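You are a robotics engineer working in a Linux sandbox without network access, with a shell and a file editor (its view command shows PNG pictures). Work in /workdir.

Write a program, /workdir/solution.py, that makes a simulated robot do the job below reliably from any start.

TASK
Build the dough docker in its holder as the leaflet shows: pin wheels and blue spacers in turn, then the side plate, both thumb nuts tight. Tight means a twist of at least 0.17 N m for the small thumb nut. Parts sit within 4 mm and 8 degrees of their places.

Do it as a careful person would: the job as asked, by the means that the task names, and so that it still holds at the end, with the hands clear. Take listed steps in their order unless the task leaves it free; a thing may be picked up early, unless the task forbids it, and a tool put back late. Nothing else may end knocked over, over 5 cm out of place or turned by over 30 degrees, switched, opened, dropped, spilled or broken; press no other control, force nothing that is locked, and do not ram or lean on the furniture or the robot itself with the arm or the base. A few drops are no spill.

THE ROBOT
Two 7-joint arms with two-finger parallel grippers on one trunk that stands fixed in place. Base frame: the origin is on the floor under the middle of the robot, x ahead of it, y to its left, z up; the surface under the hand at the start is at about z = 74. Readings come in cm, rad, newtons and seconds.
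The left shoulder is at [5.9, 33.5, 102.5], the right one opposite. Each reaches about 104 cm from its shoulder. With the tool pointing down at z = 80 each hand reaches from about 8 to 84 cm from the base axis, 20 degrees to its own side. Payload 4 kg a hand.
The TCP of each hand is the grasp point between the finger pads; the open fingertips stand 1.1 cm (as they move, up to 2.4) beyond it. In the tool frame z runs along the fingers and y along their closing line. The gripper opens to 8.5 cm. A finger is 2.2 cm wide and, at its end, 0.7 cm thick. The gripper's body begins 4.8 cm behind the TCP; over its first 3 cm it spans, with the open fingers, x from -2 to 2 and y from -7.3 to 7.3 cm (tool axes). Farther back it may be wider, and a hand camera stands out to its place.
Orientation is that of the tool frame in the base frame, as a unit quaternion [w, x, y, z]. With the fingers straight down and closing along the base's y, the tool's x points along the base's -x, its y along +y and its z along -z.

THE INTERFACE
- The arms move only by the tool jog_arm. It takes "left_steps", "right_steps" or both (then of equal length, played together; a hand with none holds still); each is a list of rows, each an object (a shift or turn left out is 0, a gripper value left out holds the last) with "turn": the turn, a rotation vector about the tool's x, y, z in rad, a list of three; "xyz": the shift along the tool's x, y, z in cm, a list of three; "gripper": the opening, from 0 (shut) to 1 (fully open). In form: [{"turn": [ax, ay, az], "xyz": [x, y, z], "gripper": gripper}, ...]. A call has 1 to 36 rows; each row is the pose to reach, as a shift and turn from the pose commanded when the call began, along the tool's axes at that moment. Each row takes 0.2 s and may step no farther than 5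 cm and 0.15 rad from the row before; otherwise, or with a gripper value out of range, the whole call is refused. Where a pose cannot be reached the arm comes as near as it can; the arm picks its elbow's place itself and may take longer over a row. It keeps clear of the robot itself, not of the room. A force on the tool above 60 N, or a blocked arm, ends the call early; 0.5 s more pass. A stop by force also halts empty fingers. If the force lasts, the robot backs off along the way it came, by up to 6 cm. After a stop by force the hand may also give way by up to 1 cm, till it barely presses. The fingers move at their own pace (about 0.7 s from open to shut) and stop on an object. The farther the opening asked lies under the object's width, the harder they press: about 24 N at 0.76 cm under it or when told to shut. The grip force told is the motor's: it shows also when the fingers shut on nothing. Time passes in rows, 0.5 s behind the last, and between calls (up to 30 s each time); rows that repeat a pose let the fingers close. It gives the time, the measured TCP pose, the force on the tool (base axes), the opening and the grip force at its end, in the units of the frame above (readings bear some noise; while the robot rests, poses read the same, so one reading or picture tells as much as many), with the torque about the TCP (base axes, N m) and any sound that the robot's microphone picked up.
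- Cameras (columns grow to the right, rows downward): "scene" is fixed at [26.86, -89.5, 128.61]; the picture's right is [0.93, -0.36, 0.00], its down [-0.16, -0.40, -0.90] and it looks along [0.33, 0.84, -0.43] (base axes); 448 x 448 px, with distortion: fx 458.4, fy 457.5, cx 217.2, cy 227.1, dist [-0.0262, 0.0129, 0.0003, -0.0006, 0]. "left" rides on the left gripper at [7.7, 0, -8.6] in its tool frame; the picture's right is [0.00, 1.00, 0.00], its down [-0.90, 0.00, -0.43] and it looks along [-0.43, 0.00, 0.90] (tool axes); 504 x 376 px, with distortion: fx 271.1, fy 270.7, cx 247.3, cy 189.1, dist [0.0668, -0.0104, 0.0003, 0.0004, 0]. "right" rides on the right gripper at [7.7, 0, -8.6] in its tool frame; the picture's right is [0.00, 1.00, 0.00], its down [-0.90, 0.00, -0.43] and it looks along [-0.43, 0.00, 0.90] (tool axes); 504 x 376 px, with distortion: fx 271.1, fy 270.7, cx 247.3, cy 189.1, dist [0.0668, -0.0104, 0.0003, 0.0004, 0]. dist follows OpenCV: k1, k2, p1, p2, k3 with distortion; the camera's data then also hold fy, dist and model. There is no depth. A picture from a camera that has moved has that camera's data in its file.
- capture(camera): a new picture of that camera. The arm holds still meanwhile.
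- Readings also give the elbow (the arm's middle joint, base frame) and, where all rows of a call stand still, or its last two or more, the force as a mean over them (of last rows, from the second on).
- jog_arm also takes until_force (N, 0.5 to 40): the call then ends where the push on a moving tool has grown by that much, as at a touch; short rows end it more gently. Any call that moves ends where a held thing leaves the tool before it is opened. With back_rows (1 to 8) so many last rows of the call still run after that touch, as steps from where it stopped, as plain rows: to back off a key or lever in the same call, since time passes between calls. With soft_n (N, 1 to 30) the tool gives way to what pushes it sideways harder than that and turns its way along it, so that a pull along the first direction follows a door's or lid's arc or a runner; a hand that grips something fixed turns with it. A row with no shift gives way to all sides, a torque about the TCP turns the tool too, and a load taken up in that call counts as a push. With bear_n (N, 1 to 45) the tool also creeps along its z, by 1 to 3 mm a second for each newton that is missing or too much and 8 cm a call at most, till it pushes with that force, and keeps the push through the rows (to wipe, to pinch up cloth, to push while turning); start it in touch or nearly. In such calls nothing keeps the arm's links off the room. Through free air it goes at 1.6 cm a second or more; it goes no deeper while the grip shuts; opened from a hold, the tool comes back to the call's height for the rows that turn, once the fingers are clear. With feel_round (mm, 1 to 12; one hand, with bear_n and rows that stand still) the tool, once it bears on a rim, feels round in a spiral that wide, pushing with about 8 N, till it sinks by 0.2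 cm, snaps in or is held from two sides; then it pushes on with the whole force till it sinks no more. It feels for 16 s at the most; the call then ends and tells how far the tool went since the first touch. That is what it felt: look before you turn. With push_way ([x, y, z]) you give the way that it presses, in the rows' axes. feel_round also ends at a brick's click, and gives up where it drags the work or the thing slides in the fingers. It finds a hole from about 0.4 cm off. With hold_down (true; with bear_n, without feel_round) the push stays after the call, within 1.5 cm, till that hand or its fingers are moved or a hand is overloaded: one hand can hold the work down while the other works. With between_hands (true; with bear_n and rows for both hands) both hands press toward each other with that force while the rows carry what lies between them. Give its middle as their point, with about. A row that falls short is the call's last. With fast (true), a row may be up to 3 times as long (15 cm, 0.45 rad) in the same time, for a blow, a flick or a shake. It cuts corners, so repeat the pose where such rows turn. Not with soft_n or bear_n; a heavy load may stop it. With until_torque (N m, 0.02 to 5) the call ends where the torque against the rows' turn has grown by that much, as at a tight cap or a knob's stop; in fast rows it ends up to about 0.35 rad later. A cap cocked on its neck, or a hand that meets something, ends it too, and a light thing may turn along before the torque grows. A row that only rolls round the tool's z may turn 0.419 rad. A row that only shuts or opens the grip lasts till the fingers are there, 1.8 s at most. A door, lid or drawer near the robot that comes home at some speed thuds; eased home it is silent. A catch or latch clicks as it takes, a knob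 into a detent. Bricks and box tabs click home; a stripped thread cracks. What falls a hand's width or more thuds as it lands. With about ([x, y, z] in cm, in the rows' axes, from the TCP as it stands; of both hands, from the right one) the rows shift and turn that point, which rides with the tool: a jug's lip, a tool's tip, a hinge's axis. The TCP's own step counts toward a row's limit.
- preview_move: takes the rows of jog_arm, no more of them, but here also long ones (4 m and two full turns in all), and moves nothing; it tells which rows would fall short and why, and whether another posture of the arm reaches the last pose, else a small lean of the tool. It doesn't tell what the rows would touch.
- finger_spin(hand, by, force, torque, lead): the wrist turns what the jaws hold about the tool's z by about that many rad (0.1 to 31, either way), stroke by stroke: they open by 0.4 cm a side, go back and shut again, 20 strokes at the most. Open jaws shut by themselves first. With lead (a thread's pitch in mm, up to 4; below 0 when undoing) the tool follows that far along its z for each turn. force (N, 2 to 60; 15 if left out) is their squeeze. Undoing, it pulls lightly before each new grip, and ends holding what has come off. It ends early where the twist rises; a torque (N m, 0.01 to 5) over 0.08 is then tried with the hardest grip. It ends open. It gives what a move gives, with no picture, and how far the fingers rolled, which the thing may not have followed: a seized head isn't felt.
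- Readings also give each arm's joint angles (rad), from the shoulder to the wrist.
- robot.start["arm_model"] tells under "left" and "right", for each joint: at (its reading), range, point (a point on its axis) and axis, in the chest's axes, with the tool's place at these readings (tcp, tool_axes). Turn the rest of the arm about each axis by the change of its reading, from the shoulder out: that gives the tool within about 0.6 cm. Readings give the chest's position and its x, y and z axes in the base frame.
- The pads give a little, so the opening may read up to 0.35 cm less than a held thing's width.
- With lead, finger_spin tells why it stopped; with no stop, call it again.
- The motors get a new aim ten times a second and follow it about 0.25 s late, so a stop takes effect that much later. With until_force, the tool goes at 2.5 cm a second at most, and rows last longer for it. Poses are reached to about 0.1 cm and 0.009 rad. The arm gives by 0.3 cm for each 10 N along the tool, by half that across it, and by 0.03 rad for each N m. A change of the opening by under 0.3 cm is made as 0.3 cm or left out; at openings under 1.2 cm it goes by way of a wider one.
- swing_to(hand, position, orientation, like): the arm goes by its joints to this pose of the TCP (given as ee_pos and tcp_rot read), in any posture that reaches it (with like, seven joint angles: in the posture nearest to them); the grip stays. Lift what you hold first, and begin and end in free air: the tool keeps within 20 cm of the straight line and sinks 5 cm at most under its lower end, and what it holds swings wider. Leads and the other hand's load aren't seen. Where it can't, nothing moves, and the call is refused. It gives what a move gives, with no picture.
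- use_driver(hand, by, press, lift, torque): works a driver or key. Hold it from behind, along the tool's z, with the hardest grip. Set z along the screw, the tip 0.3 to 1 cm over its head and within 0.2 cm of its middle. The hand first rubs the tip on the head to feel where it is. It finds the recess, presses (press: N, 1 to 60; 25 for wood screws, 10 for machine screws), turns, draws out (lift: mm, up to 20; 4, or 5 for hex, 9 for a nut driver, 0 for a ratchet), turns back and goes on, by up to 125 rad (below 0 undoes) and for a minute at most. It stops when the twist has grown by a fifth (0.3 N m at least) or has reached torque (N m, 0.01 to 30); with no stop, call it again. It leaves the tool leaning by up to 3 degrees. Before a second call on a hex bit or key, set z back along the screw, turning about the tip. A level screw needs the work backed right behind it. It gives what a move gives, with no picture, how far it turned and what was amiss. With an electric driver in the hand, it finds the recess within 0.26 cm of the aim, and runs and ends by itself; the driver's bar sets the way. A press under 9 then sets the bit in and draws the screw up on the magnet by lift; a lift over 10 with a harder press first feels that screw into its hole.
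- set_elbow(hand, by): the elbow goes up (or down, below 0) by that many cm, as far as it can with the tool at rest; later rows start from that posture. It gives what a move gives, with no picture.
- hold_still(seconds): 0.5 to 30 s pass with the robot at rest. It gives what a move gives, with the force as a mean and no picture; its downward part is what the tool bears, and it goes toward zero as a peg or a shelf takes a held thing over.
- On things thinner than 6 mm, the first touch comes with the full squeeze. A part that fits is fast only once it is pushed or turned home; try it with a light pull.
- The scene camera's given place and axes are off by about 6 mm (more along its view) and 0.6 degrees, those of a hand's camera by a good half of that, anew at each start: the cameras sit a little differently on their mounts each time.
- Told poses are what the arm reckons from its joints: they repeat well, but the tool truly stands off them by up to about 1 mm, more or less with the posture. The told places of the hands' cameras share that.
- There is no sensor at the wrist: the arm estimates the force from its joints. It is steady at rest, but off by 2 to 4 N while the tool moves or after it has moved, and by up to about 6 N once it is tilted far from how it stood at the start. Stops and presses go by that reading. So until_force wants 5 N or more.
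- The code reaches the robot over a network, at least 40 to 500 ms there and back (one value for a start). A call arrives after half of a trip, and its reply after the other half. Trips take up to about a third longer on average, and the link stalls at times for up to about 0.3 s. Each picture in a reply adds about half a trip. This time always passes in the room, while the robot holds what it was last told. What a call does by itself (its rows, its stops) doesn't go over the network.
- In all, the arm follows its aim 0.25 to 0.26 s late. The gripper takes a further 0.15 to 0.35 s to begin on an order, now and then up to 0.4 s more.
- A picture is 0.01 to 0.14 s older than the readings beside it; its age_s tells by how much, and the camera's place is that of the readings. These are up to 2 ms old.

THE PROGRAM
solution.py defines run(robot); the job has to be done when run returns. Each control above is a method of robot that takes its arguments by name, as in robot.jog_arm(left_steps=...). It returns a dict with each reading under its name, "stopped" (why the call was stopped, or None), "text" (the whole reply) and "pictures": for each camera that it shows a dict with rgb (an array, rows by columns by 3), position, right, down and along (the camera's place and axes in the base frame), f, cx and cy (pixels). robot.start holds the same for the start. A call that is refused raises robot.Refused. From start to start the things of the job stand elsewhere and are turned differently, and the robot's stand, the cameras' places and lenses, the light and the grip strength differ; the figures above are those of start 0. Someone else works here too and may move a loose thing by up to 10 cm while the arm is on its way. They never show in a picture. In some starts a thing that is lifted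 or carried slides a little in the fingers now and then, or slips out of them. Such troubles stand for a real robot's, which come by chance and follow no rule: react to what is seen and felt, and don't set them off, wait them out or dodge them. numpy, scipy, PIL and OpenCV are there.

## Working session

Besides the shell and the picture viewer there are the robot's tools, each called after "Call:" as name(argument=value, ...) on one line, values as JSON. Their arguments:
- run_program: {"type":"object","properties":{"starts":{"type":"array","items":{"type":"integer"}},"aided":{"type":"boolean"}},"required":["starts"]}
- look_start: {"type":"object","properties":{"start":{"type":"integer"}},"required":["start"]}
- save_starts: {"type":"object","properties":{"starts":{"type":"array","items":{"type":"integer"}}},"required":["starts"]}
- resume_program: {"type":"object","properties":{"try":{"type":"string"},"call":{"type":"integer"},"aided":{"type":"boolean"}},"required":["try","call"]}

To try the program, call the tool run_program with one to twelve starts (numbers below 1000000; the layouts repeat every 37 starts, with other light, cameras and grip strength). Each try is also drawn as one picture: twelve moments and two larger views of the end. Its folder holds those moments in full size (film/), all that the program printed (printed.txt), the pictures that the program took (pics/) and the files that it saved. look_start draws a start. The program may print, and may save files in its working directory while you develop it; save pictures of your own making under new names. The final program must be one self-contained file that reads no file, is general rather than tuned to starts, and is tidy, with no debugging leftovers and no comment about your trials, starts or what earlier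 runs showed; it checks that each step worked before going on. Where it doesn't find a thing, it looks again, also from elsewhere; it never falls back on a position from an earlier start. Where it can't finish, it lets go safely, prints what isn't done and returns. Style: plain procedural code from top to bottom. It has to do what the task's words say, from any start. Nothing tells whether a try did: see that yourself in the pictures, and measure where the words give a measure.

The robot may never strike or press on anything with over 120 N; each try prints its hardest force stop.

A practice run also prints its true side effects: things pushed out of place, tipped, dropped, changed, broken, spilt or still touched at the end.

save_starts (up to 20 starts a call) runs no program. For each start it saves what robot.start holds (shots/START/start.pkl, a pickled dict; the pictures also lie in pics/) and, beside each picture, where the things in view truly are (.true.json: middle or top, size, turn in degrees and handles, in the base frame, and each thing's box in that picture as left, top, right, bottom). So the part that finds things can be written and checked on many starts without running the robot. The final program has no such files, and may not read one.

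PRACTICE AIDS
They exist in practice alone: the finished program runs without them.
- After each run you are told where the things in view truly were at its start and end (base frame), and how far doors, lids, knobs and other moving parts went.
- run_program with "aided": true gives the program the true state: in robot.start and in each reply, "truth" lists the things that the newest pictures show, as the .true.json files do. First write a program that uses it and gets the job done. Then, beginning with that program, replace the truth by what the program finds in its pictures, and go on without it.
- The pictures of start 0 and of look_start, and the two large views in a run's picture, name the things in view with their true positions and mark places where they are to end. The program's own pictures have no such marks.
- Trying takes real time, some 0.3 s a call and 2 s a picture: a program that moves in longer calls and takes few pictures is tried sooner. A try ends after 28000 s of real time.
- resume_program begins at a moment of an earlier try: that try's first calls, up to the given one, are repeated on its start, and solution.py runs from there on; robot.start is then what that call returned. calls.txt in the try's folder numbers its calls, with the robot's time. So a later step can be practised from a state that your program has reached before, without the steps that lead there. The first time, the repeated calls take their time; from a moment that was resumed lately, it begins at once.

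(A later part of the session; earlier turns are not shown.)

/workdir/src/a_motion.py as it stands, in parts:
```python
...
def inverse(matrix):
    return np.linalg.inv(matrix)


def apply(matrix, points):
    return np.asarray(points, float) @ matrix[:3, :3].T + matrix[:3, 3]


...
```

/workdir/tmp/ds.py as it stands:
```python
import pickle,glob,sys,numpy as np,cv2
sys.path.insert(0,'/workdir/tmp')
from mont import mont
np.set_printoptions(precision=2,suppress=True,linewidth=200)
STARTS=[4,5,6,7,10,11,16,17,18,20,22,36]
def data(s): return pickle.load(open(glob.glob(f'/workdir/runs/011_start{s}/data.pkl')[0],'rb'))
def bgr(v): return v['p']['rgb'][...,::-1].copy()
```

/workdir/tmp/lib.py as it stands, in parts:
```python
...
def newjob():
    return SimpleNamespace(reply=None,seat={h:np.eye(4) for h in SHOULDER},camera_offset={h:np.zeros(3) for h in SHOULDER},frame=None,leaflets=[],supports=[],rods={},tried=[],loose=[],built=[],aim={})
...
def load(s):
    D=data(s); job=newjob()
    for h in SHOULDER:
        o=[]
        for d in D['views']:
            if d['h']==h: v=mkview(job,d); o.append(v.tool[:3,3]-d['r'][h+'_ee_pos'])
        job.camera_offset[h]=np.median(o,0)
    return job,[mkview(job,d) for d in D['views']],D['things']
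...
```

```bash
cd /workdir; for s in 0 4 11 17 10 5; do echo "== $s"; grep -n '!!\|NOT ARRIVED' runs/012_start$s/log.txt | cut -c1-230 | head -20; done; tail -22 runs/012_start4/log.txt | cut -c1-220
```

```text
== 0
== 4
699: 627.5   888 c334         !! jog_arm ['stopped in row 5 (right hand): the held thing left the tool; the commanded pose is now the measured one']
700: 629.0   888 c334         go r 12 [ 76.16 -34.72  87.  ] e [  81.8 -239.7  -87.4] a337 F [2.5, -2.8, 1.2] Mz 0.19 w 0.99 [-0.1  0.8 -0.1  1.5  0.4  0.3 -0.4] NOT ARRIVED
840: 840.7  1146 c427       go r 20 [59.   -8.03 86.  ] e [  1.8 -22.1  54.7] a1080 F [0.3, -0.7, 1.2] Mz 0.06 w 2.5 [ 1.1  1.6  2.   1.3  1.7 -1.8 -3.1] NOT ARRIVED
== 11
714: 647.9   914 c337       !! jog_arm ['heard: thud']
775: 745.0  1028 c380         !! jog_arm ["stopped in row 6 (right hand): the force on the tool changed by as much as was asked; the commanded pose now lies on the row's line, as far along as the tool got"]
776: 746.9  1028 c380         go r 6 [ 58.47 -29.74  78.22] e [-0.4 -0.   6. ] a2 F [0.0, 0.2, -0.9] Mz -0.03 w 3.72 [-0.3  0.9 -0.6  1.5  0.6  0.9 -0.2] NOT ARRIVED
925:1009.9  1329 c494         !! jog_arm ["stopped in row 6 (right hand): the force on the tool changed by as much as was asked; the commanded pose now lies on the row's line, as far along as the tool got"]
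926:1011.9  1329 c494         go r 6 [ 58.56 -29.8   78.06] e [ 0.3 -0.3  4.4] a5 F [0.3, -1.6, 0.4] Mz 0.04 w 3.72 [-0.2  0.9 -0.5  1.5  0.5  0.8 -0.7] NOT ARRIVED
983:1100.6  1440 c536         !! jog_arm ["stopped in row 6 (right hand): the force on the tool changed by as much as was asked; the commanded pose now lies on the row's line, as far along as the tool got"]
984:1102.5  1440 c536         go r 6 [ 58.54 -29.69  78.09] e [0.4 0.1 4.7] a2 F [-0.2, -1.4, -0.3] Mz -0.1 w 3.72 [-0.3  0.9 -0.7  1.5  0.7  0.9  0.2] NOT ARRIVED
== 17
== 10
== 5
    try: r = f(*a, **k)
             ~^^^^^^^^^
  File "solution.py", line 1115, in add_part
    park(job, hand)
    ~~~~^^^^^^^^^^^
  File "solution.py", line 308, in park
    untwist(job, hand)
    ~~~~~~~^^^^^^^^^^^
  File "solution.py", line 263, in untwist
    job.reply = job.robot.swing_to(hand=hand, position=tool[:3, 3].tolist(), orientation=[w, x, y, z],
                ~~~~~~~~~~~~~~~~~~^^^^^^^^^^^^^^^^^^^^^^^^^^^^^^^^^^^^^^^^^^^^^^^^^^^^^^^^^^^^^^^^^^^^
                                   like=[0, 0.4, 0, 1.4, 0, 1.3, 0])
                                   ^^^^^^^^^^^^^^^^^^^^^^^^^^^^^^^^^
  File "solution.py", line 1202, in call
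    rep = getattr(s.r, name)(**k); _L.calls += 1
           ~~~~~~~~~~~~^^
Refused: it found no way there; nothing moved
```

```bash
cd /workdir; n=$(grep -n 'add_part  target(nut' runs/012_start11/log.txt | head -1 | cut -d: -f1); sed -n "$n,\$p" runs/012_start11/log.txt | grep -v ' go \| look \|find_fixtures\|take_stock' | cut -c1-230 | head -90
```

```text
 611.7   855 c316   > add_part  target(nut [ 0.   0.  90.8])
 611.7   855 c316     > examine  right nut(P[ 52.87 -61.56  74.81] z[0.23 0.82 0.52] s0.41)
 620.6   868 c322       < identify nut(P[ 53.11 -60.82  75.2 ] z[-0.3  -0.95  0.04] s0.54)
 620.6   868 c322     < examine True
 620.6   869 c322     < choose [2.92, right, P[ 52.99 -61.89  77.1 ] z[ 0.03  0.52 -0.85]]
 620.6   869 c322     > pick  right nut(P[ 53.11 -60.82  75.2 ] z[-0.3  -0.95  0.04] s0.54) P[ 52.99 -61.89  77.1 ] z[ 0.03  0.52 -0.85]
 628.4   876 c324       fit nut s0.46 L230 [ 53.14 -60.79  75.19] moved [ 0.03  0.04 -0.  ] [-0. -0. -1.] vs truth [-0.06  0.11 -0.01] tilt 90/87
 629.7   877 c325       > lower  right P[ 52.99 -61.85  77.1 ] z[ 0.04  0.52 -0.85] 0.45
 631.6   878 c326       < lower 0.01
 633.0   881 c327       fingers 1.00 -> 2.44 36.2 F [-1.0, -0.3, 1.6] twist -0.01
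 633.0   882 c328       fit nut s0.28 L267 [ 53.11 -60.78  75.19] moved [ 0.04  0.01 -0.  ] [0. 0. 0.] vs truth [ 0.01  0.12 -0.01] tilt 90/87
 636.2   886 c330     < pick P[ 0.08 -0.04  2.24] z[ 0.83  0.   -0.56]
 636.2   886 c330     > mount  right nut(P[ 53.11 -60.78  75.19] z[-0.08 -1.    0.05] s0.28) target(nut [ 0.   0.  90.8]) P[ 0.08 -0.04  2.24] z[ 0.83  0.   -0.56]
 636.2   886 c330       < mounting [0.54, 0.79, 0.00]
 636.2   886 c330       > line_up  right target(nut [ 0.   0.  90.8]) 0.79 P[ 0.08 -0.04  2.24] z[ 0.83  0.   -0.56]
 642.7   894 c332         fit nut s0.27 L267 [ 0.08 -0.03  2.23] moved [-0.01  0.01 -0.  ] [ 0.  0. -0.] vs truth [-0.05  0.09  0.08] tilt 13/0
 642.7   894 c332         fit nut s0.40 L261 [-0.16  0.06  2.71] moved [-0.24  0.09  0.47] [ 0. -1.  0.] vs truth [ 0.2   0.2  -0.38] tilt 13/1
 644.2   896 c334         fit nut s0.48 L249 [-0.15  0.1   2.71] moved [0.   0.05 0.  ] [-0. -0.  0.] vs truth [ 0.3   0.13 -0.41] tilt 13/1
 644.2   896 c334         fit nut s0.49 L252 [-0.26  0.1   2.89] moved [-0.1   0.04  0.18] [0. 1. 0.] vs truth [ 0.36  0.19 -0.6 ] tilt 13/1
 644.2   896 c334         fit rods s0.26 L222 [ 54.43 -19.05  -0.02] moved [ 0.02 -0.    0.  ] [ 0.  0. -0.] vs truth [-0.07  0.05 -0.02] tilt 0/0
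 644.2   896 c334       < line_up P[-0.15  0.1   2.71] z[ 0.84  0.01 -0.55]
 645.6   898 c335       > lower  right P[ 52.75 -20.44  92.35] z[ 0.62  0.56 -0.55] 0.20
 647.9   906 c336       < lower 0.16
 647.9   914 c337       !! jog_arm ['heard: thud']
 649.2   914 c337       fingers 3.70 -> 3.72 0.0 F [1.9, -1.5, 0.0] twist 0.04
 650.5   915 c338     < mount [True, P[-0.15  0.1   2.71] z[ 0.84  0.01 -0.55]]
 650.5   915 c338     > in_place  right nut(P[ 54.43 -19.05  90.78] z[0. 0. 1.] s0.28)
 651.7   918 c340       fit nut s0.02 L188 [ 54.43 -19.05  90.78] moved [-0. -0. -0.] [0. 0. 0.] vs truth [-4.17 10.75 15.08] tilt 180/0
 651.7   918 c340     < in_place False
 695.9   980 c364       < find_parts [nut(P[ 63.39 -53.67  75.75] z[0. 0. 1.] s0.64), nut(P[ 58.45 -29.76  75.75] z[0. 0. 1.] s0.62)]
 695.9   980 c364     > examine  right nut(P[ 58.45 -29.76  75.75] z[0. 0. 1.] s0.62)
 724.5  1005 c370       < identify nut(P[ 58.5  -29.76  75.75] z[ 0.  0. -1.] s0.58)
 724.5  1005 c370     < examine True
 724.5  1005 c370     < choose [10.72, right, P[ 58.5  -29.76  77.62] z[ 0.  0. -1.]]
 724.5  1005 c370     > measure_rods  right
 739.6  1020 c376       fit rods s0.37 L398 [ 54.38 -18.98   0.03] moved [-0.    0.09  0.03] [ 0.  0. -0.] vs truth [-0.12  0.12  0.03] tilt 0/0
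 739.6  1020 c376     < measure_rods True
 739.6  1020 c376     > pick  right nut(P[ 58.5  -29.76  75.75] z[ 0.  0. -1.] s0.58) P[ 58.5  -29.76  77.62] z[ 0.  0. -1.]
 743.7  1025 c378       fit nut s0.41 L319 [ 58.51 -29.74  75.75] moved [ 0.01  0.02 -0.  ] [-0. -0. -0.] vs truth [-0.09  0.06  0.05] tilt 180/0
 745.0  1026 c379       > lower  right P[ 58.51 -29.74  77.62] z[ 0.  0. -1.] 0.45
 745.0  1028 c380         !! jog_arm ["stopped in row 6 (right hand): the force on the tool changed by as much as was asked; the commanded pose now lies on the row's line, as far along as the tool got"]
 746.9  1028 c380       < lower 0.60
 747.8  1029 c381       fingers 3.70 -> 3.72 0.0 F [0.2, 0.2, -0.6] twist -0.01
 749.0  1031 c382     < pick None
 788.3  1094 c406       < find_parts [nut(P[ 63.4  -53.63  75.75] z[0. 0. 1.] s0.69), nut(P[ 58.51 -29.85  75.75] z[0. 0. 1.] s0.52)]
 788.3  1094 c406     > examine  right nut(P[ 58.51 -29.85  75.75] z[0. 0. 1.] s0.52)
 820.6  1123 c412       < identify nut(P[ 58.49 -29.76  75.75] z[ 0.  0. -1.] s0.59)
 820.6  1123 c412     < examine True
 820.6  1123 c412     < choose [10.72, right, P[ 58.49 -29.76  77.62] z[ 0.  0. -1.]]
 820.6  1123 c412     > measure_rods  right
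 836.6  1139 c418       fit rods s0.06 L785 [ 54.83 -18.66   0.02] moved [0.05 0.01 0.02] [0. 0. 0.] vs truth [0.33 0.44 0.02] tilt 0/0
 836.6  1139 c418     < measure_rods False
 877.3  1195 c442       < find_parts [nut(P[ 58.47 -29.79  75.75] z[0. 0. 1.] s0.61), nut(P[ 63.45 -53.76  75.75] z[0. 0. 1.] s0.58)]
 877.3  1195 c442     > examine  right nut(P[ 58.47 -29.79  75.75] z[0. 0. 1.] s0.61)
 904.0  1217 c448       < identify nut(P[ 58.49 -29.78  75.74] z[ 0.  0. -1.] s0.59)
 904.0  1217 c448     < examine True
 904.0  1217 c448     < choose [10.86, right, P[ 58.49 -29.78  77.62] z[ 0.  0. -1.]]
 904.0  1217 c448     > measure_rods  right
 921.2  1233 c454       fit rods s0.11 L1287 [54.51 -7.    0.02] moved [ 0.11 -0.04  0.02] [ 0.  0. -1.] vs truth [ 0.01 12.1   0.02] tilt 0/0
 921.2  1233 c454     < measure_rods False
 961.6  1286 c478       < find_parts [nut(P[ 63.39 -53.65  75.75] z[0. 0. 1.] s0.68), nut(P[ 58.45 -29.76  75.75] z[0. 0. 1.] s0.59)]
 961.6  1286 c478     > examine  right nut(P[ 58.45 -29.76  75.75] z[0. 0. 1.] s0.59)
 988.0  1306 c484       < identify nut(P[ 58.5  -29.77  75.75] z[ 0.  0. -1.] s0.57)
 988.0  1306 c484     < examine True
 988.0  1307 c484     < choose [10.72, right, P[ 58.5  -29.77  77.62] z[ 0.  0. -1.]]
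 988.0  1307 c484     > measure_rods  right
1002.8  1321 c490       fit rods s0.38 L399 [ 54.37 -19.     0.01] moved [-0.03  0.08  0.01] [0. 0. 0.] vs truth [-0.13  0.1   0.01] tilt 0/0
1002.8  1321 c490     < measure_rods True
1002.8  1321 c490     > pick  right nut(P[ 58.5  -29.77  75.75] z[ 0.  0. -1.] s0.57) P[ 58.5  -29.77  77.62] z[ 0.  0. -1.]
1008.6  1326 c492       fit nut s0.42 L318 [ 58.53 -29.77  75.75] moved [ 0.03  0.   -0.  ] [-0.  0.  0.] vs truth [-0.07  0.03  0.05] tilt 180/0
1009.9  1327 c493       > lower  right P[ 58.53 -29.77  77.62] z[-0. -0. -1.] 0.45
1009.9  1329 c494         !! jog_arm ["stopped in row 6 (right hand): the force on the tool changed by as much as was asked; the commanded pose now lies on the row's line, as far along as the tool got"]
1011.9  1329 c494       < lower 0.44
1012.8  1331 c495       fingers 3.70 -> 3.72 0.3 F [0.6, -1.6, 0.1] twist 0.00
1014.0  1332 c496     < pick None
1054.0  1391 c520       < find_parts [nut(P[ 63.39 -53.64  75.75] z[0. 0. 1.] s0.72), nut(P[ 58.47 -29.7   75.75] z[0. 0. 1.] s0.53)]
1054.0  1391 c520     > examine  right nut(P[ 58.47 -29.7   75.75] z[0. 0. 1.] s0.53)
1081.0  1416 c526       < identify nut(P[ 58.49 -29.76  75.74] z[ 0.  0. -1.] s0.59)
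1081.0  1416 c526     < examine True
1081.0  1416 c526     < choose [10.85, right, P[ 58.49 -29.76  77.62] z[ 0.  0. -1.]]
1081.0  1416 c526     > measure_rods  right
1096.0  1432 c532       fit rods s0.36 L401 [ 54.39 -18.98   0.02] moved [-0.02  0.08  0.02] [0. 0. 0.] vs truth [-0.11  0.12  0.02] tilt 0/0
1096.0  1432 c532     < measure_rods True
1096.0  1432 c532     > pick  right nut(P[ 58.49 -29.76  75.74] z[ 0.  0. -1.] s0.59) P[ 58.49 -29.76  77.62] z[ 0.  0. -1.]
1099.3  1436 c534       fit nut s0.51 L320 [ 58.5  -29.7   75.74] moved [ 0.01  0.06 -0.  ] [0. 0. 0.] vs truth [-0.1   0.1   0.04] tilt 180/0
1100.6  1437 c535       > lower  right P[ 58.5  -29.7   77.62] z[ 0. -0. -1.] 0.45
1100.6  1440 c536         !! jog_arm ["stopped in row 6 (right hand): the force on the tool changed by as much as was asked; the commanded pose now lies on the row's line, as far along as the tool got"]
1102.5  1440 c536       < lower 0.47
1103.4  1442 c537       fingers 3.70 -> 3.72 0.1 F [-0.4, -0.8, 0.4] twist 0.00
1104.6  1443 c538     < pick None
```

```bash
cd /workdir; for s in 10 5 17; do echo "== $s"; n=$(grep -n '> take_stock' runs/012_start$s/log.txt | sed -n 2p | cut -d: -f1); sed -n "$((n-24)),$((n))p" runs/012_start$s/log.txt | grep -v ' go \| look \|find_fixtures' | cut -c1-230; done
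```

```text
== 10
 529.9   747 c287       fit spacer s0.68 L150 [ 76.84 -43.36  76.25] moved [0.   0.03 0.  ] [ 0.  0. -0.] vs truth [-0.06  0.04  0.05] tilt 0/0
 531.1   748 c288       > lower  right P[ 75.99 -43.13  77.77] z[ 0.62 -0.17 -0.76] 0.45
 532.9   750 c289       < lower -0.04
 534.1   751 c290       fingers 0.60 -> 2.00 42.5 F [1.5, 2.7, 1.7] twist 0.00
 534.1   752 c291       fit spacer s0.45 L197 [ 76.81 -43.4   76.25] moved [-0.02 -0.01  0.  ] [-0.  0. -0.] vs truth [-0.09  0.   -0.05] tilt 4/0
 537.0   755 c293     < pick P[-0.26  0.01  1.66] z[ 0.64  0.   -0.77]
 537.0   755 c293     > mount  right spacer(P[ 76.81 -43.4   76.25] z[-0. -0.  1.] s0.45) target(spacer [ 0.    0.   88.15]) P[-0.26  0.01  1.66] z[ 0.64  0.   -0.77]
 537.0   755 c293       < mounting None
 537.0   755 c293     < mount [False, P[-0.26  0.01  1.66] z[ 0.64  0.   -0.77]]
 537.0   755 c293     > lay_down  right spacer(P[ 76.81 -43.4   76.25] z[-0. -0.  1.] s0.45) P[-0.26  0.01  1.66] z[ 0.64  0.   -0.77]
 537.0   756 c293       < laying_pose P[ 58.66 -30.98  76.72] z[ 0.64  0.   -0.76]
 540.6   761 c294       > lower  right P[ 58.66 -30.98  76.72] z[ 0.64  0.   -0.76] 0.40
 543.4   764 c295       < lower 0.03
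 544.6   765 c296       fingers 3.30 -> 3.25 0.1 F [0.1, 2.6, 0.1] twist 0.14
 545.8   766 c297     < lay_down None
 550.0   770 c299     > take_stock 
== 5
 517.6   747 c279       fit spacer s0.72 L197 [ 61.32 -42.98  76.25] moved [-0.02  0.02  0.  ] [0. 0. 0.] vs truth [-0.08  0.02  0.05] tilt 0/0
 518.7   748 c280       > lower  right P[ 60.18 -42.67  77.57] z[ 0.76 -0.2  -0.62] 0.45
 520.4   749 c281       < lower -0.02
 521.6   750 c282       fingers 0.60 -> 1.92 34.4 F [-1.3, 1.3, 0.3] twist 0.10
 521.6   751 c283       fit spacer s0.57 L239 [ 61.31 -43.02  76.25] moved [-0.01 -0.02 -0.  ] [ 0. -0.  0.] vs truth [ 0.01 -0.02 -0.25] tilt 4/0
 524.4   754 c285     < pick P[-0.25  0.02  1.7 ] z[ 0.78 -0.   -0.62]
 524.4   754 c285     > mount  right spacer(P[ 61.31 -43.02  76.25] z[0. 0. 1.] s0.57) target(spacer [ 0.    0.   88.15]) P[-0.25  0.02  1.7 ] z[ 0.78 -0.   -0.62]
 524.4   754 c285       < mounting None
 524.4   754 c285     < mount [False, P[-0.25  0.02  1.7 ] z[ 0.78 -0.   -0.62]]
 524.4   754 c285     > lay_down  right spacer(P[ 61.31 -43.02  76.25] z[0. 0. 1.] s0.57) P[-0.25  0.02  1.7 ] z[ 0.78 -0.   -0.62]
 524.4   756 c285       < laying_pose P[43.88 -3.9  76.63] z[ 0.36  0.62 -0.7 ]
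 530.8   764 c286       > lower  right P[43.88 -3.9  76.63] z[ 0.36  0.62 -0.7 ] 0.40
 533.5   768 c287       < lower -0.08
 535.1   770 c288       fingers 3.30 -> 3.24 0.0 F [-0.8, 1.4, 1.0] twist -0.02
 536.3   771 c289     < lay_down None
 547.2   780 c291     > take_stock 
== 17
 818.0  1559 c453       fit nut s0.58 L216 [ 72.01 -19.88  75.08] moved [ 0.05 -0.1   0.  ] [ 0. -0.  0.] vs truth [-0.09 -0.08 -0.12] tilt 90/90
 819.1  1560 c454       > lower  right P[ 72.17 -19.17  76.69] z[-0.  0. -1.] 0.45
 820.9  1561 c455       < lower -0.01
 822.0  1562 c456       fingers 1.00 -> 2.30 26.7 F [0.5, -0.6, 0.9] twist 0.00
 822.0  1563 c457       fit nut s0.55 L228 [ 72.03 -19.87  75.08] moved [0.01 0.01 0.  ] [ 0.  0. -0.] vs truth [-0.07 -0.07 -0.12] tilt 90/90
 824.9  1568 c459     < pick P[-0.72  0.01  1.62] z[1.   0.01 0.01]
 824.9  1568 c459     > mount  right nut(P[ 72.03 -19.87  75.08] z[ 0.24  0.97 -0.01] s0.55) target(nut [ 0.   5.2 90.8]) P[-0.72  0.01  1.62] z[1.   0.01 0.01]
 824.9  1568 c459       < mounting None
 824.9  1568 c459     < mount [False, P[-0.72  0.01  1.62] z[1.   0.01 0.01]]
 824.9  1568 c459     > lay_down  right nut(P[ 72.03 -19.87  75.08] z[ 0.24  0.97 -0.01] s0.55) P[-0.72  0.01  1.62] z[1.   0.01 0.01]
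 824.9  1570 c459       < laying_pose P[49.05 -9.33 76.59] z[ 0.39 -0.68 -0.62]
 834.4  1584 c460       > lower  right P[49.05 -9.33 76.59] z[ 0.39 -0.68 -0.62] 0.40
 837.3  1588 c461       < lower 0.00
 838.9  1590 c462       fingers 3.70 -> 3.71 0.0 F [1.9, 2.0, 2.3] twist 0.00
 840.2  1591 c463     < lay_down None
 847.3  1597 c465     > take_stock 
```

```bash
cd /workdir; cat > tmp/t20.py <<'E'
import re,sys,glob
for d in sys.argv[1:]:
    print('==',d)
    L=open(d+'/log.txt').read().split('\n')
    inl=False
    for l in L:
        if '> line_up' in l: inl=True; out=[]; name=l.split('target(')[1][:7]
        elif '< line_up' in l:
            inl=False; print(name,' | '.join(out))
        elif inl and ' fit ' in l:
            m=re.search(r'fit (\w+) s([\d.]+) L(\d+).*moved (\[.*?\]) (\[.*?\]) vs truth (\[.*?\]) tilt (\S+)',l)
            if m:
                if m[1]=='rods': out.append('R s%s %s'%(m[2],re.sub(r'\s+',' ',m[6])))
                elif len(out) in (2,): out.append('s%s m%s t%s %s'%(m[2],re.sub(r'\s+',' ',m[4]),re.sub(r'\s+',' ',m[6]),m[7]))
                else: out.append('s%s'%m[2])
E
python3 tmp/t20.py runs/012_start{0,4,11,17,10,5} | sed 's/0\././g'
```

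```text
== runs/012_start0
wheel [ s.57 | s.58 | s.62 m[-. -. -.] t[ .09 .02 -.05] 1/0 | s.64 | R s.54 [ .1 .08 -.01]
spacer  s.44 | s.52 | s.49 m[ . -. .] t[-.02 -.03 .27] 3/1 | s.49 | R s.48 [ . .02 -.05]
wheel [ s.59 | s.58 | s.64 m[-. -. -.] t[ .05 -.01 .01] 1/0 | s.64 | R s.53 [ .1 .07 -.02]
spacer  s.40 | s.52 | s.49 m[-. .01 -. ] t[-.11 -.07 .49] 9/0 | s.49 | R s.50 [-.04 .02 -.05]
wheel [ s.59 | s.59 | s.66 m[ . -. .] t[ .12 -.01 .14] 0/0 | s.65 | R s.55 [ .1 .08 -.02]
spacer  s.49 | s.52 | s.39 m[-.04 -.03 -.03] t[ .01 .04 -.16] 2/0 | s.47 | R s.52 [-.03 . -.05]
wheel [ s.57 | s.58 | s.65 m[-. -. -.] t[.07 . .01] 1/0 | s.64 | R s.52 [ .09 .08 -.02]
spacer  s.45 | s.54 | s.50 m[-. -.01 -. ] t[-.08 -.01 .45] 3/1 | s.49 | R s.50 [-.04 -.01 -.05]
wheel [ s.57 | s.57 | s.66 m[-. -.01 -. ] t[.03 .07 .09] 1/0 | s.65 | R s.49 [ .13 .15 -.02]
spacer  s.47 | s.57 | s.54 m[-. -.02 -. ] t[-.02 -.01 .46] 3/1 | s.56 | R s.51 [-.03 .04 -.05]
wheel [ s.60 | s.61 | s.69 m[-. -. -.] t[ .13 .08 -.11] 1/0 | s.70 | R s.50 [ .1 .15 -.02]
spacer  s.47 | s.54 | s.56 m[-. -.01 -. ] t[-.11 -.05 .36] 2/2 | s.57 | R s.54 [-.04 .06 -.05]
plate [ s.74 | s.82 | s.74 m[-. . -.] t[ .01 -.07 -.03] 1/0 | s.81 | R s.54 [-.03 .04 -.05]
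nut [ 0 s.71 | s.70 | s.61 m[. . .] t[-.08 -.05 -.05] 0/0 | s.62 | R s.42 [-.05 .05 -.05]
nut [ 0 s.67 | s.68 | s.68 m[ . -. .] t[-.08 -.07 .02] 1/0 | s.69 | R s.48 [-.05 .06 -.05]
nut [ 0 s.59 | s.69 | s.64 m[-. -. -.] t[-.02 -. -.07] 1/1 | s.64 | R s.44 [-.04 -.01 -.05]
== runs/012_start4
wheel [ s.56 | s.56 | s.65 m[-.01 . -. ] t[-.04 -.03 . ] 1/0 | s.65 | R s.50 [-.06 .09 -.04]
spacer  s.43 | s.43 | s.44 m[-.01 . -. ] t[-.01 -.04 -.06] 3/0 | s.46 | R s.48 [-.07 .11 -.04]
wheel [ s.56 | s.55 | s.65 m[-.01 . -.01] t[-.06 .01 -.05] 0/0 | s.66 | R s.52 [-.07 .09 -.04]
spacer  s.41 | s.58 | s.55 m[-.01 .01 -. ] t[-.05 -.06 .42] 7/2 | s.56 | R s.51 [-.06 .09 -.04]
wheel [ s.45 | s.47 | s.61 m[ .01 -. . ] t[ .03 -.06 -.05] 1/0 | s.63 | R s.48 [ .04 -.01 -.06]
spacer  s.48 | s.52 | s.43 m[-.06 -.02 -.05] t[ .05 -. -.21] 0/0 | s.50 | R s.50 [-.06 .11 -.04]
wheel [ s.52 | s.54 | s.61 m[. . .] t[-.01 -.03 .05] 1/0 | s.63 | R s.41 [ .01 . -.06]
spacer  s.39 | s.48 | s.58 m[-. -.03 -. ] t[-.04 .01 .37] 2/2 | s.58 | R s.53 [-.04 .05 -.04]
wheel [ s.50 | s.51 | s.62 m[-. -. -.] t[-.01 .02 -. ] 1/0 | s.64 | R s.44 [ .02 -.06 -.06]
spacer  s.48 | s.53 | s.52 m[-.04 -.02 -.03] t[-.1 .09 -.04] 2/0 | s.56 | R s.46 [-.06 .01 -.04]
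wheel [ s.34 | s.50 | s.57 m[-. . -.] t[ .01 -.08 .02] 4/1 | s.58 | R s.40 [ .02 . -.06]
spacer  s.38 | s.41 | s.43 m[.01 . . ] t[-.02 -.02 -.15] 3/0 | s.42 | R s.53 [-.01 .09 -.04]
plate [ s.88 | s.90 | s.84 m[-. .01 -. ] t[-.01 -.07 -.03] 0/0 | s.84 | R s.50 [-.05 .11 -.04]
nut [ 0 
== runs/012_start11
wheel [ s.42 | s.45 | s.53 m[-. -. -.] t[ .02 -.1 -.06] 1/0 | s.59 | R s.43 [-.03 -.05 -.12]
spacer  s.48 | s.55 | s.41 m[ .01 -.03 . ] t[ .1 .06 -.21] 2/0 | s.42 | R s.45 [ .02 -. -.02]
wheel [ s.48 | s.48 | s.61 m[-. -. -.] t[-.01 -.12 .07] 0/0 | s.62 | R s.45 [-.04 . -.12]
spacer  s.52 | s.53 | s.47 m[ . -.01 . ] t[ .06 .14 -.05] 0/0 | s.47 | R s.43 [-.04 -.01 -.02]
wheel [ s.54 | s.57 | s.64 m[-. . -.] t[ .02 -.09 .07] 1/0 | s.68 | R s.42 [-.03 .08 -.12]
spacer  s.54 | s.54 | s.44 m[ .01 -.02 .01] t[-.03 .08 -.04] 2/0 | s.44 | R s.42 [-.05 .1 -.02]
wheel [ s.50 | s.54 | s.59 m[-. -. -.] t[-.02 -.1 -.08] 1/0 | s.65 | R s.41 [-.04 .05 -.12]
spacer  s.52 | s.55 | s.48 m[ .01 -.02 .01] t[-. .17 -.02] 3/0 | s.48 | R s.42 [-.07 .12 -.02]
wheel [ s.50 | s.51 | s.62 m[. . .] t[-.05 -.01 -. ] 1/0 | s.65 | R s.41 [-.07 -. -.12]
spacer  s.53 | s.56 | s.46 m[-.01 -.01 -.01] t[-.02 .09 -.06] 1/0 | s.46 | R s.42 [-.02 .06 -.02]
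wheel [ s.51 | s.54 | s.60 m[ . -. .] t[-.01 -.05 .01] 1/0 | s.65 | R s.42 [-.06 -. -.12]
spacer  s.47 | s.55 | s.47 m[ .01 -.01 . ] t[-.06 .11 .34] 0/1 | s.49 | R s.46 [-.07 .09 -.02]
plate [ s.65 | s.83 | s.74 m[-. . -.] t[-.01 -.05 -.36] 1/5 | s.75 | R s.48 [-.09 .05 -.02]
nut [ 0 s.27 | s.40 | s.48 m[. .05 . ] t[ .3 .13 -.41] 13/1 | s.49 | R s.26 [-.07 .05 -.02]
== runs/012_start17
wheel [ s.44 | s.45 | s.59 m[-. -. -.] t[ .2 .01 -.07] 2/0 | s.61 | R s.45 [ .15 -.03 .05]
spacer  s.48 | s.47 | s.46 m[-.01 -. -.01] t[-.2 .1 -.04] 4/0 | s.51 | R s.47 [-.16 .05 -.07]
wheel [ s.47 | s.47 | s.59 m[-. -.01 -. ] t[ .12 -.01 -.02] 0/0 | s.60 | R s.46 [.18 .05 .05]
spacer  s.47 | s.48 | s.43 m[-.02 -.01 -.01] t[-.04 -.04 -.09] 4/0 | s.49 | R s.47 [-.13 .05 -.07]
wheel [ s.46 | s.46 | s.61 m[-.01 . -.01] t[ .18 -.04 -.03] 1/0 | s.62 | R s.45 [.17 .05 .04]
spacer  s.53 | s.55 | s.48 m[-.03 -.02 -.02] t[-.2 .07 -.1 ] 6/0 | s.52 | R s.47 [-.11 .09 -.07]
wheel [ s.47 | s.47 | s.59 m[-.01 . -.01] t[ .15 -.08 -. ] 1/0 | s.60 | R s.47 [.19 .05 .04]
spacer  s.50 | s.53 | s.48 m[-.01 -.01 -.01] t[-.22 .11 -.03] 0/0 | s.50 | R s.46 [-.13 .1 -.07]
wheel [ s.54 | s.55 | s.65 m[-. . -.] t[ .01 -.17 -.03] 1/0 | s.68 | R s.32 [ .13 -.01 .04]
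spacer  s.46 | s.52 | s.47 m[-.04 -.02 -.03] t[-.22 .08 -.14] 7/0 | s.50 | R s.51 [-.11 .1 -.07]
wheel [ s.57 | s.58 | s.65 m[-. . -.] t[-.05 -.24 -.04] 1/0 | s.68 | R s.40 [ .07 -.08 .04]
spacer  s.53 | s.54 | s.47 m[-. .01 -. ] t[ .08 -.2 .01] 4/0 | s.51 | R s.41 [ .1 -.04 .04]
plate [ s.76 | s.86 | s.79 m[-. .01 -. ] t[-.15 -.03 -.06] 0/0 | s.86 | R s.48 [-.11 .08 -.07]
nut [ 0 s.70 | s.70 | s.74 m[-. -. -.] t[-.19 . -.09] 1/0 | s.74 | R s.38 [-.12 .09 -.07]
nut [ 0 s.69 | s.70 | s.61 m[-.01 -. -.01] t[-.16 .02 -.08] 0/0 | s.63 | R s.35 [-.07 .13 -.07]
== runs/012_start10
wheel [ s.47 | s.46 | s.59 m[-. -. -.] t[-.04 .05 -.07] 0/0 | s.59 | R s.42 [-.01 .07 -.08]
spacer  s.43 | s.46 | s.52 m[-. -.01 -. ] t[-.06 .08 -.02] 0/0 | s.53 | R s.45 [-. .1 -.07]
wheel [ s.50 | s.49 | s.61 m[-.01 -. -.01] t[-.01 .03 -.03] 0/0 | s.60 | R s.42 [ . .09 -.07]
spacer  s.41 | s.47 | s.54 m[-.01 -.01 -.01] t[-.03 .13 -.11] 1/0 | s.56 | R s.44 [-. .1 -.07]
wheel [ s.52 | s.51 | s.55 m[-.01 -. -. ] t[-.02 .02 .04] 0/0 | s.55 | R s.36 [ .01 .08 -.07]
spacer  s.44 | s.45 | s.51 m[-.01 -.01 -.01] t[-.06 .08 -.07] 1/0 | s.52 | R s.40 [ .01 .06 -.07]
wheel [ s.49 | s.48 | s.59 m[-.01 . -.01] t[-.02 -.02 .03] 1/0 | s.59 | R s.40 [ .02 .03 -.07]
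spacer  s.43 | s.46 | s.49 m[-.02 -.01 -.01] t[-.12 .14 -.15] 2/0 | s.50 | R s.42 [ .01 .13 -.07]
wheel [ s.49 | s.48 | s.59 m[-.01 . -.01] t[-.05 . .03] 1/0 | s.58 | R s.39 [ .02 .12 -.07]
spacer  s.48 | s.48 | s.46 m[-.01 -.01 -.01] t[-.03 .08 -.09] 3/0 | s.46 | R s.45 [ .02 .12 -.07]
wheel [ s.50 | s.50 | s.58 m[-.01 -. -.01] t[.01 .05 .01] 1/0 | s.57 | R s.42 [ .03 .08 -.07]
spacer  s.45 | s.49 | s.49 m[ .01 -.01 .01] t[. .02 .03] 0/0 | s.51 | R s.45 [.06 .11 .04]
plate [ s.86 | s.89 | s.83 m[-. -. -.] t[-.07 -.01 -.06] 0/0 | s.84 | R s.46 [.03 .1 .04]
nut [ 0 s.71 | s.71 | s.72 m[ .01 -.01 . ] t[-.07 .03 .03] 1/0 | s.73 | R s.36 [.05 .12 .04]
nut [ 0 s.67 | s.70 | s.67 m[. . .] t[-.06 .08 -.04] 1/0 | s.74 | R s.38 [.06 .05 .04]
== runs/012_start5
wheel [ s.47 | s.48 | s.61 m[ . -. .] t[-.08 -. .03] 0/0 | s.60 | R s.49 [-.04 .02 -.03]
spacer  s.51 | s.53 | s.44 m[ .01 -.01 . ] t[-.09 . -.03] 6/0 | s.45 | R s.40 [-.08 .06 -.07]
wheel [ s.48 | s.47 | s.61 m[-. . -.] t[-.06 -.04 .01] 1/0 | s.61 | R s.49 [-.05 .03 -.03]
spacer  s.57 | s.57 | s.54 m[ . -.01 . ] t[-.11 .01 .06] 0/0 | s.54 | R s.41 [-.09 .08 -.07]
wheel [ s.47 | s.47 | s.61 m[-. . -.] t[-.04 -.04 .06] 1/0 | s.60 | R s.47 [-.06 .06 -.03]
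spacer  s.51 | s.54 | s.52 m[-.01 -. -.01] t[-.06 .07 -.04] 5/0 | s.55 | R s.39 [-.08 .07 -.07]
wheel [ s.55 | s.55 | s.64 m[-. . -.] t[ . -.02 -.01] 0/0 | s.64 | R s.45 [-.06 .04 -.03]
spacer  s.46 | s.56 | s.52 m[-.01 -.01 -.01] t[-.12 .04 .14] 2/1 | s.52 | R s.39 [-.08 .03 -.07]
wheel [ s.62 | s.63 | s.65 m[-. . -.] t[-.1 -.04 .01] 0/0 | s.65 | R s.50 [-.06 .01 -.03]
spacer  s.51 | s.54 | s.56 m[-.01 -.01 -.01] t[-.04 .09 -.06] 0/0 | s.56 | R s.41 [-.09 .01 -.07]
wheel [ s.55 | s.56 | s.65 m[-. . -.] t[-.07 -.02 -.04] 1/0 | s.65 | R s.47 [-.05 -.02 -.03]
spacer  s.41 | s.48 | s.48 m[ .01 -. . ] t[-.24 -.05 -.23] 0/3 | s.48 | R s.46 [-.09 . -.04]
plate [ s.67 | s.79 | s.63 m[ . -. .] t[-.14 -.01 -.14] 1/6 | s.64 | R s.46 [-.08 .11 -.04]
nut [ 0 s.69 | s.72 | s.60 m[-. -. -.] t[-.05 .01 .02] 1/0 | s.60 | R s.27 [-.1 .01 -.04]
nut [ 0 s.70 | s.70 | s.70 m[. . .] t[-.03 -.01 .02] 0/0 | s.75 | R s.31 [-.09 .13 -.04]
```

```bash
cd /workdir; cat tmp/lib.py; cat > tmp/t21.py <<'E'
import pickle,sys,numpy as np
np.set_printoptions(precision=2,suppress=True,linewidth=200)
V=pickle.load(open('runs/012_start11/views.pkl','rb'))
print(V[-1]['truth'][:30])
E
python3 tmp/t21.py | cut -c1-3000
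```

```text
import sys,glob,time; sys.path.insert(0,'/workdir/tmp')
from ds import *
for f in sorted(glob.glob('/workdir/src/[a-y]_*.py')): exec(compile(open(f).read(),f,'exec'))
NAMES={'pin wheel':'wheel','spacer ring':'spacer','side plate':'plate','small thumb nut':'nut'}
def newjob():
    return SimpleNamespace(reply=None,seat={h:np.eye(4) for h in SHOULDER},camera_offset={h:np.zeros(3) for h in SHOULDER},frame=None,leaflets=[],supports=[],rods={},tried=[],loose=[],built=[],aim={})
def mkview(job,d):
    job.reply=d['r']; v=as_view(job,d['h'],d['p']); v.raw=d['p']['rgb']; return v
def load(s):
    D=data(s); job=newjob()
    for h in SHOULDER:
        o=[]
        for d in D['views']:
            if d['h']==h: v=mkview(job,d); o.append(v.tool[:3,3]-d['r'][h+'_ee_pos'])
        job.camera_offset[h]=np.median(o,0)
    return job,[mkview(job,d) for d in D['views']],D['things']
def truth_parts(T):
    out=[]
    for t in T:
        if t['name'] in NAMES:
            k=NAMES[t['name']]; c=np.array(t['centre'],float)
            if not t['tilt']: c[2]={'wheel':76.35,'spacer':76.25,'plate':76.1,'nut':c[2]+.05}[k]
            out.append(SimpleNamespace(kind=k,pose=pose(c,rot(np.radians(t['yaw']-(90 if k=='plate' else 0))*UP)),tilt=t['tilt']))
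    return out
def truth_frame(T):
    t=[t for t in T if t['name']=='docker frame'][0]
    return pose([t['centre'][0],t['centre'][1]-8.3,0])
def overlay(job,view,things,size=400,others=(),margin=10,box=None):
    P=[];
    for t in things:
        e=outline(job,view,t,others)
        if len(e[0]): P.append(np.c_[project(job,view,apply(t.pose,e[0])),e[3]])
    if not P: return np.zeros((size,size,3),np.uint8)
    P=np.vstack(P); c=(P[:,:2].min(0)+P[:,:2].max(0))/2; r=(P[:,:2].max(0)-P[:,:2].min(0)).max()/2+margin
    k=size/(2*r); M=np.array([[k,0,-(c[0]-r)*k],[0,k,-(c[1]-r)*k]])
    im=cv2.warpAffine(np.ascontiguousarray(view.raw[...,::-1]),M,(size,size),flags=cv2.INTER_CUBIC)
    for u,v,o in P: cv2.circle(im,(int(round((u-c[0]+r)*k*16)),int(round((v-c[1]+r)*k*16))),20,(0,0,255) if o else (255,0,255),-1,cv2.LINE_AA,4)
    return im
[{'name': 'pin wheel', 'centre': [54.5, -19.0, 77.2], 'size': [5.4, 5.4, 1.1], 'yaw': -13.0, 'tilt': 0, 'foot_top_z': [76.7, 77.8]}, {'name': 'spacer ring', 'centre': [54.5, -19.0, 84.2], 'size': [2.0, 2.0, 0.9], 'yaw': -92.0, 'tilt': 0, 'foot_top_z': [83.7, 84.6]}, {'name': 'pin wheel', 'centre': [54.5, -19.0, 79.2], 'size': [5.4, 5.4, 1.1], 'yaw': -46.0, 'tilt': 0, 'foot_top_z': [78.7, 79.8]}, {'name': 'spacer ring', 'centre': [54.5, -19.0, 86.1], 'size': [2.0, 2.0, 0.9], 'yaw': -47.0, 'tilt': 0, 'foot_top_z': [85.7, 86.6]}, {'name': 'pin wheel', 'centre': [54.5, -19.0, 81.2], 'size': [5.4, 5.4, 1.1], 'yaw': -127.0, 'tilt': 0, 'foot_top_z': [80.6, 81.7]}, {'name': 'spacer ring', 'centre': [54.5, -19.0, 88.1], 'size': [2.0, 2.0, 0.9], 'yaw': -25.0, 'tilt': 0, 'foot_top_z': [87.7, 88.6]}, {'name': 'pin wheel', 'centre': [54.5, -19.0, 83.2], 'size': [5.4, 5.4, 1.1], 'yaw': -106.0, 'tilt': 0, 'foot_top_z': [82.6, 83.7]}, {'name': 'spacer ring',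 'centre': [54.5, -19.1, 78.2], 'size': [2.0, 2.0, 0.9], 'yaw': -56.0, 'tilt': 0, 'foot_top_z': [77.8, 78.7]}, {'name': 'pin wheel', 'centre': [54.5, -19.0, 85.2], 'size': [5.4, 5.4, 1.1], 'yaw': -103.0, 'tilt': 0, 'foot_top_z': [84.6, 85.7]}, {'name': 'spacer ring', 'centre': [54.5, -19.0, 80.2], 'size': [2.0, 2.0, 0.9], 'yaw': -56.0, 'tilt': 0, 'foot_top_z': [79.8, 80.7]}, {'name': 'pin wheel', 'centre': [54.5, -19.0, 87.1], 'size': [5.4, 5.4, 1.1], 'yaw': -78.0, 'tilt': 0, 'foot_top_z': [86.6, 87.7]}, {'name': 'spacer ring', 'centre': [54.5, -19.0, 82.2], 'size': [2.0, 2.0, 0.9], 'yaw': -46.0, 'tilt': 0, 'foot_top_z': [81.7, 82.6]}, {'name': 'side plate', 'centre': [54.5, -16.5, 89.2], 'size': [7.8, 2.6, 0.6], 'yaw': -90.0, 'tilt': 0, 'foot_top_z': [88.9, 89.5]}, {'name': 'small thumb nut', 'centre': [58.6, -29.8, 75.8], 'size': [2.5, 2.5, 1.5], 'yaw': 158.0, 'tilt': 179, 'foot_top_z': [75.0, 76.5]}, {'name': 'small thumb nut', 'centre': [63.5, -53.8, 75.7], 'size': [2.5, 2.5, 1.5], 'yaw': 155.0, 'tilt': 0, 'foot_top_z': [75.0, 76.5]}, {'name': 'parts board', 'centre': [55.5, -44.5, 75.2], 'size': [29.0, 19.0, 2.5], 'yaw': -81.0, 'tilt': 0, 'foot_top_z': [74.0, 76.5]}]
```

```bash
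cd /workdir; ls runs/012_start11/pics | head -5; ls runs/012_start11/pics | wc -l; grep -n ' look ' runs/012_start11/log.txt | sed -n '85,112p' | awk '{print $1,$2,$4,$6}' | tr '\n' ';'; cat > tmp/rv.py <<'E'
import sys,glob,pickle; sys.path.insert(0,'/workdir/tmp')
from lib import *
import lib
np.set_printoptions(precision=2,suppress=True,linewidth=200)
def run_views(d):
    V=pickle.load(open(d+'/views.pkl','rb')); P=sorted(glob.glob(d+'/pics/*.png'))
    P=[p for p in P if 'scene' not in p]; P=P[len(P)-len(V):]
    return V,P
def get(V,P,n):
    v=SimpleNamespace(**V[n-1]); v.raw=cv2.imread(P[n-1])[...,::-1].copy()
    v.rgb=cv2.GaussianBlur(v.raw.astype(np.float32),(0,0),0.7); v.slopes=[cv2.Sobel(v.rgb,-1,*w,scale=1/8) for w in ((1,0),(0,1))]
    job=newjob(); job.seat=dict(v.seat); return job,v
E
python3 -c "
import sys; sys.path.insert(0,'tmp')
from rv import *
V,P=run_views('runs/012_start11'); print(len(V),len(P),P[:2],P[-1])"
```

```text
000_left.json
000_left.png
000_right.json
000_right.png
000_scene.json
380
675: 614.7 c318 85;677: 617.6 c320 86;679: 620.6 c322 87;685: 628.4 c324 88;692: 633.0 c328 89;701: 642.7 c332 90;705: 644.2 c334 91;720: 651.7 c340 92;726: 663.1 c344 93;728: 665.4 c346 94;730: 668.5 c348 95;732: 670.6 c350 96;734: 672.9 c352 97;737: 681.7 c356 98;739: 683.8 c358 99;741: 686.4 c360 100;743: 688.5 c362 101;752: 716.9 c366 102;754: 721.5 c368 103;756: 724.5 c370 104;762: 732.1 c372 105;764: 735.4 c374 106;766: 739.6 c376 107;771: 743.7 c378 108;784: 755.3 c386 109;786: 757.4 c388 110;788: 760.3 c390 111;790: 762.4 c392 112;187 187 ['runs/012_start11/pics/006_right.png', 'runs/012_start11/pics/008_right.png'] runs/012_start11/pics/632_right.png
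```

```bash
cd /workdir; python3 -c "
import sys; sys.path.insert(0,'tmp')
from rv import *
V,P=run_views('runs/012_start11')
ims=[cv2.imread(P[n-1]) for n in (88,89,90,91,103,108)]
cv2.imwrite('tmp/o.png',np.vstack([np.hstack(ims[:3]),np.hstack(ims[3:])]))"
```

```text
(no output)
```

View /workdir/tmp/o.png

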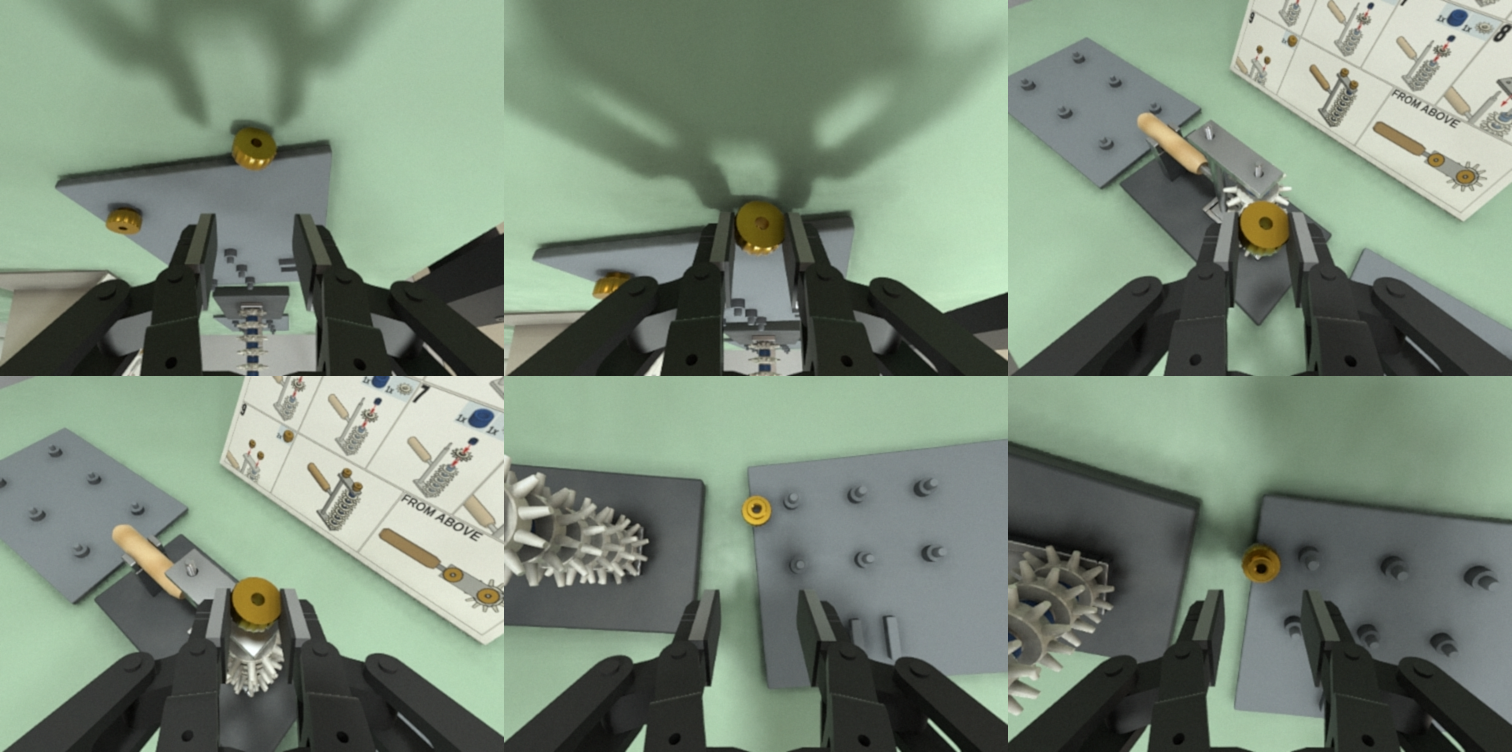

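```bash
cd /workdir; cat > tmp/t21.py <<'E'
import sys; sys.path.insert(0,'tmp')
from rv import *
import re
for d in sys.argv[1:]:
    V=pickle.load(open(d+'/views.pkl','rb')); print('==',d)
    seq=[];ctx=None
    for l in open(d+'/log.txt'):
        if '> pick' in l: seq.append([l.split()[6].split('(')[0]]); ctx='p'; k=0
        elif '< pick' in l or '< line_up' in l: ctx=None
        elif '> line_up' in l: ctx='l'
        elif ctx and ' look ' in l:
            k+=1
            if k>1: seq[-1].append(int(l.split()[-1]))
    for kind,*ns in seq:
        out=[];first=None
        for n in ns:
            v=V[n-1]; T=[t for t in v['truth'] if NAMES.get(t['name'])==kind]
            if not T: continue
            t=min(T,key=lambda t:np.linalg.norm(np.array(t['centre'])-v['tool'][:3,3]))
            p=apply(inverse(v['tool']),t['centre'])
            if first is None: first=p
            out.append('%s t%d w%.2f'%((p-first if n!=ns[0] else p).round(2),t['tilt'],v['width']))
        big=len(out)>1 and (np.abs(p-first).max()>0.17 or 4<t['tilt']<170)
        if big: print(kind,ns,' | '.join(out))
E
python3 tmp/t21.py runs/012_start{0,4,11,17,10,5}
```

```text
== runs/012_start0
spacer [36, 37, 38] [-0.17 -0.02  1.57] t9 w1.92 | [ 0.01  0.02 -0.02] t9 w1.92 | [0.04 0.04 0.02] t9 w1.92
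nut [97, 98, 99, 100, 101] [-0.43 -0.01  2.06] t1 w2.47 | [-0.11 -0.04  0.05] t1 w2.33 | [-0.03 -0.02  0.06] t1 w2.33 | [-0.27 -0.07  0.18] t1 w2.33 | [-0.31  0.01  0.16] t1 w2.33
== runs/012_start4
spacer [33, 34, 35] [-0.19  0.01  1.72] t7 w1.95 | [ 0.01  0.03 -0.03] t7 w1.95 | [ 0.02  0.   -0.06] t7 w1.95
spacer [46, 47, 48] [-0.12  0.03  1.75] t0 w1.89 | [-0.03  0.03  0.01] t0 w1.89 | [-0.02 -0.05 -0.22] t0 w1.82
wheel [71, 72, 73] [-0.3  -0.    1.32] t0 w5.28 | [ 0.13 -0.01 -0.43] t4 w5.25 | [ 0.05  0.   -0.45] t4 w5.25
== runs/012_start11
wheel [41, 42, 43] [-0.25 -0.16  1.19] t0 w5.28 | [-0.15  0.17  0.02] t1 w5.28 | [-0.19  0.14  0.03] t1 w5.28
nut [89, 90, 91] [ 0.19 -0.04  2.17] t90 w2.44 | [-0.19  0.11  0.09] t13 w2.44 | [-0.17  0.03  0.06] t13 w2.44
== runs/012_start17
spacer [36, 37, 38] [-0.25  0.14  1.74] t4 w1.87 | [ 0.07 -0.17  0.  ] t4 w1.87 | [ 0.02 -0.19 -0.03] t4 w1.87
spacer [46, 47, 48] [-0.1   0.06  1.69] t6 w1.95 | [-0.08 -0.01  0.02] t6 w1.95 | [-0.01 -0.02  0.06] t6 w1.95
spacer [66, 67, 68] [-0.18  0.08  1.62] t7 w1.91 | [-0.03  0.01  0.04] t7 w1.91 | [0.04 0.02 0.05] t7 w1.91
== runs/012_start10
== runs/012_start5
spacer [26, 27, 28] [-0.23 -0.01  1.7 ] t6 w1.92 | [ 0.08 -0.01 -0.01] t6 w1.92 | [0.04 0.03 0.06] t6 w1.92
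spacer [46, 47, 48] [-0.15 -0.07  1.74] t6 w1.97 | [-0.    0.08 -0.08] t5 w1.97 | [-0.02  0.08 -0.  ] t5 w1.97
```

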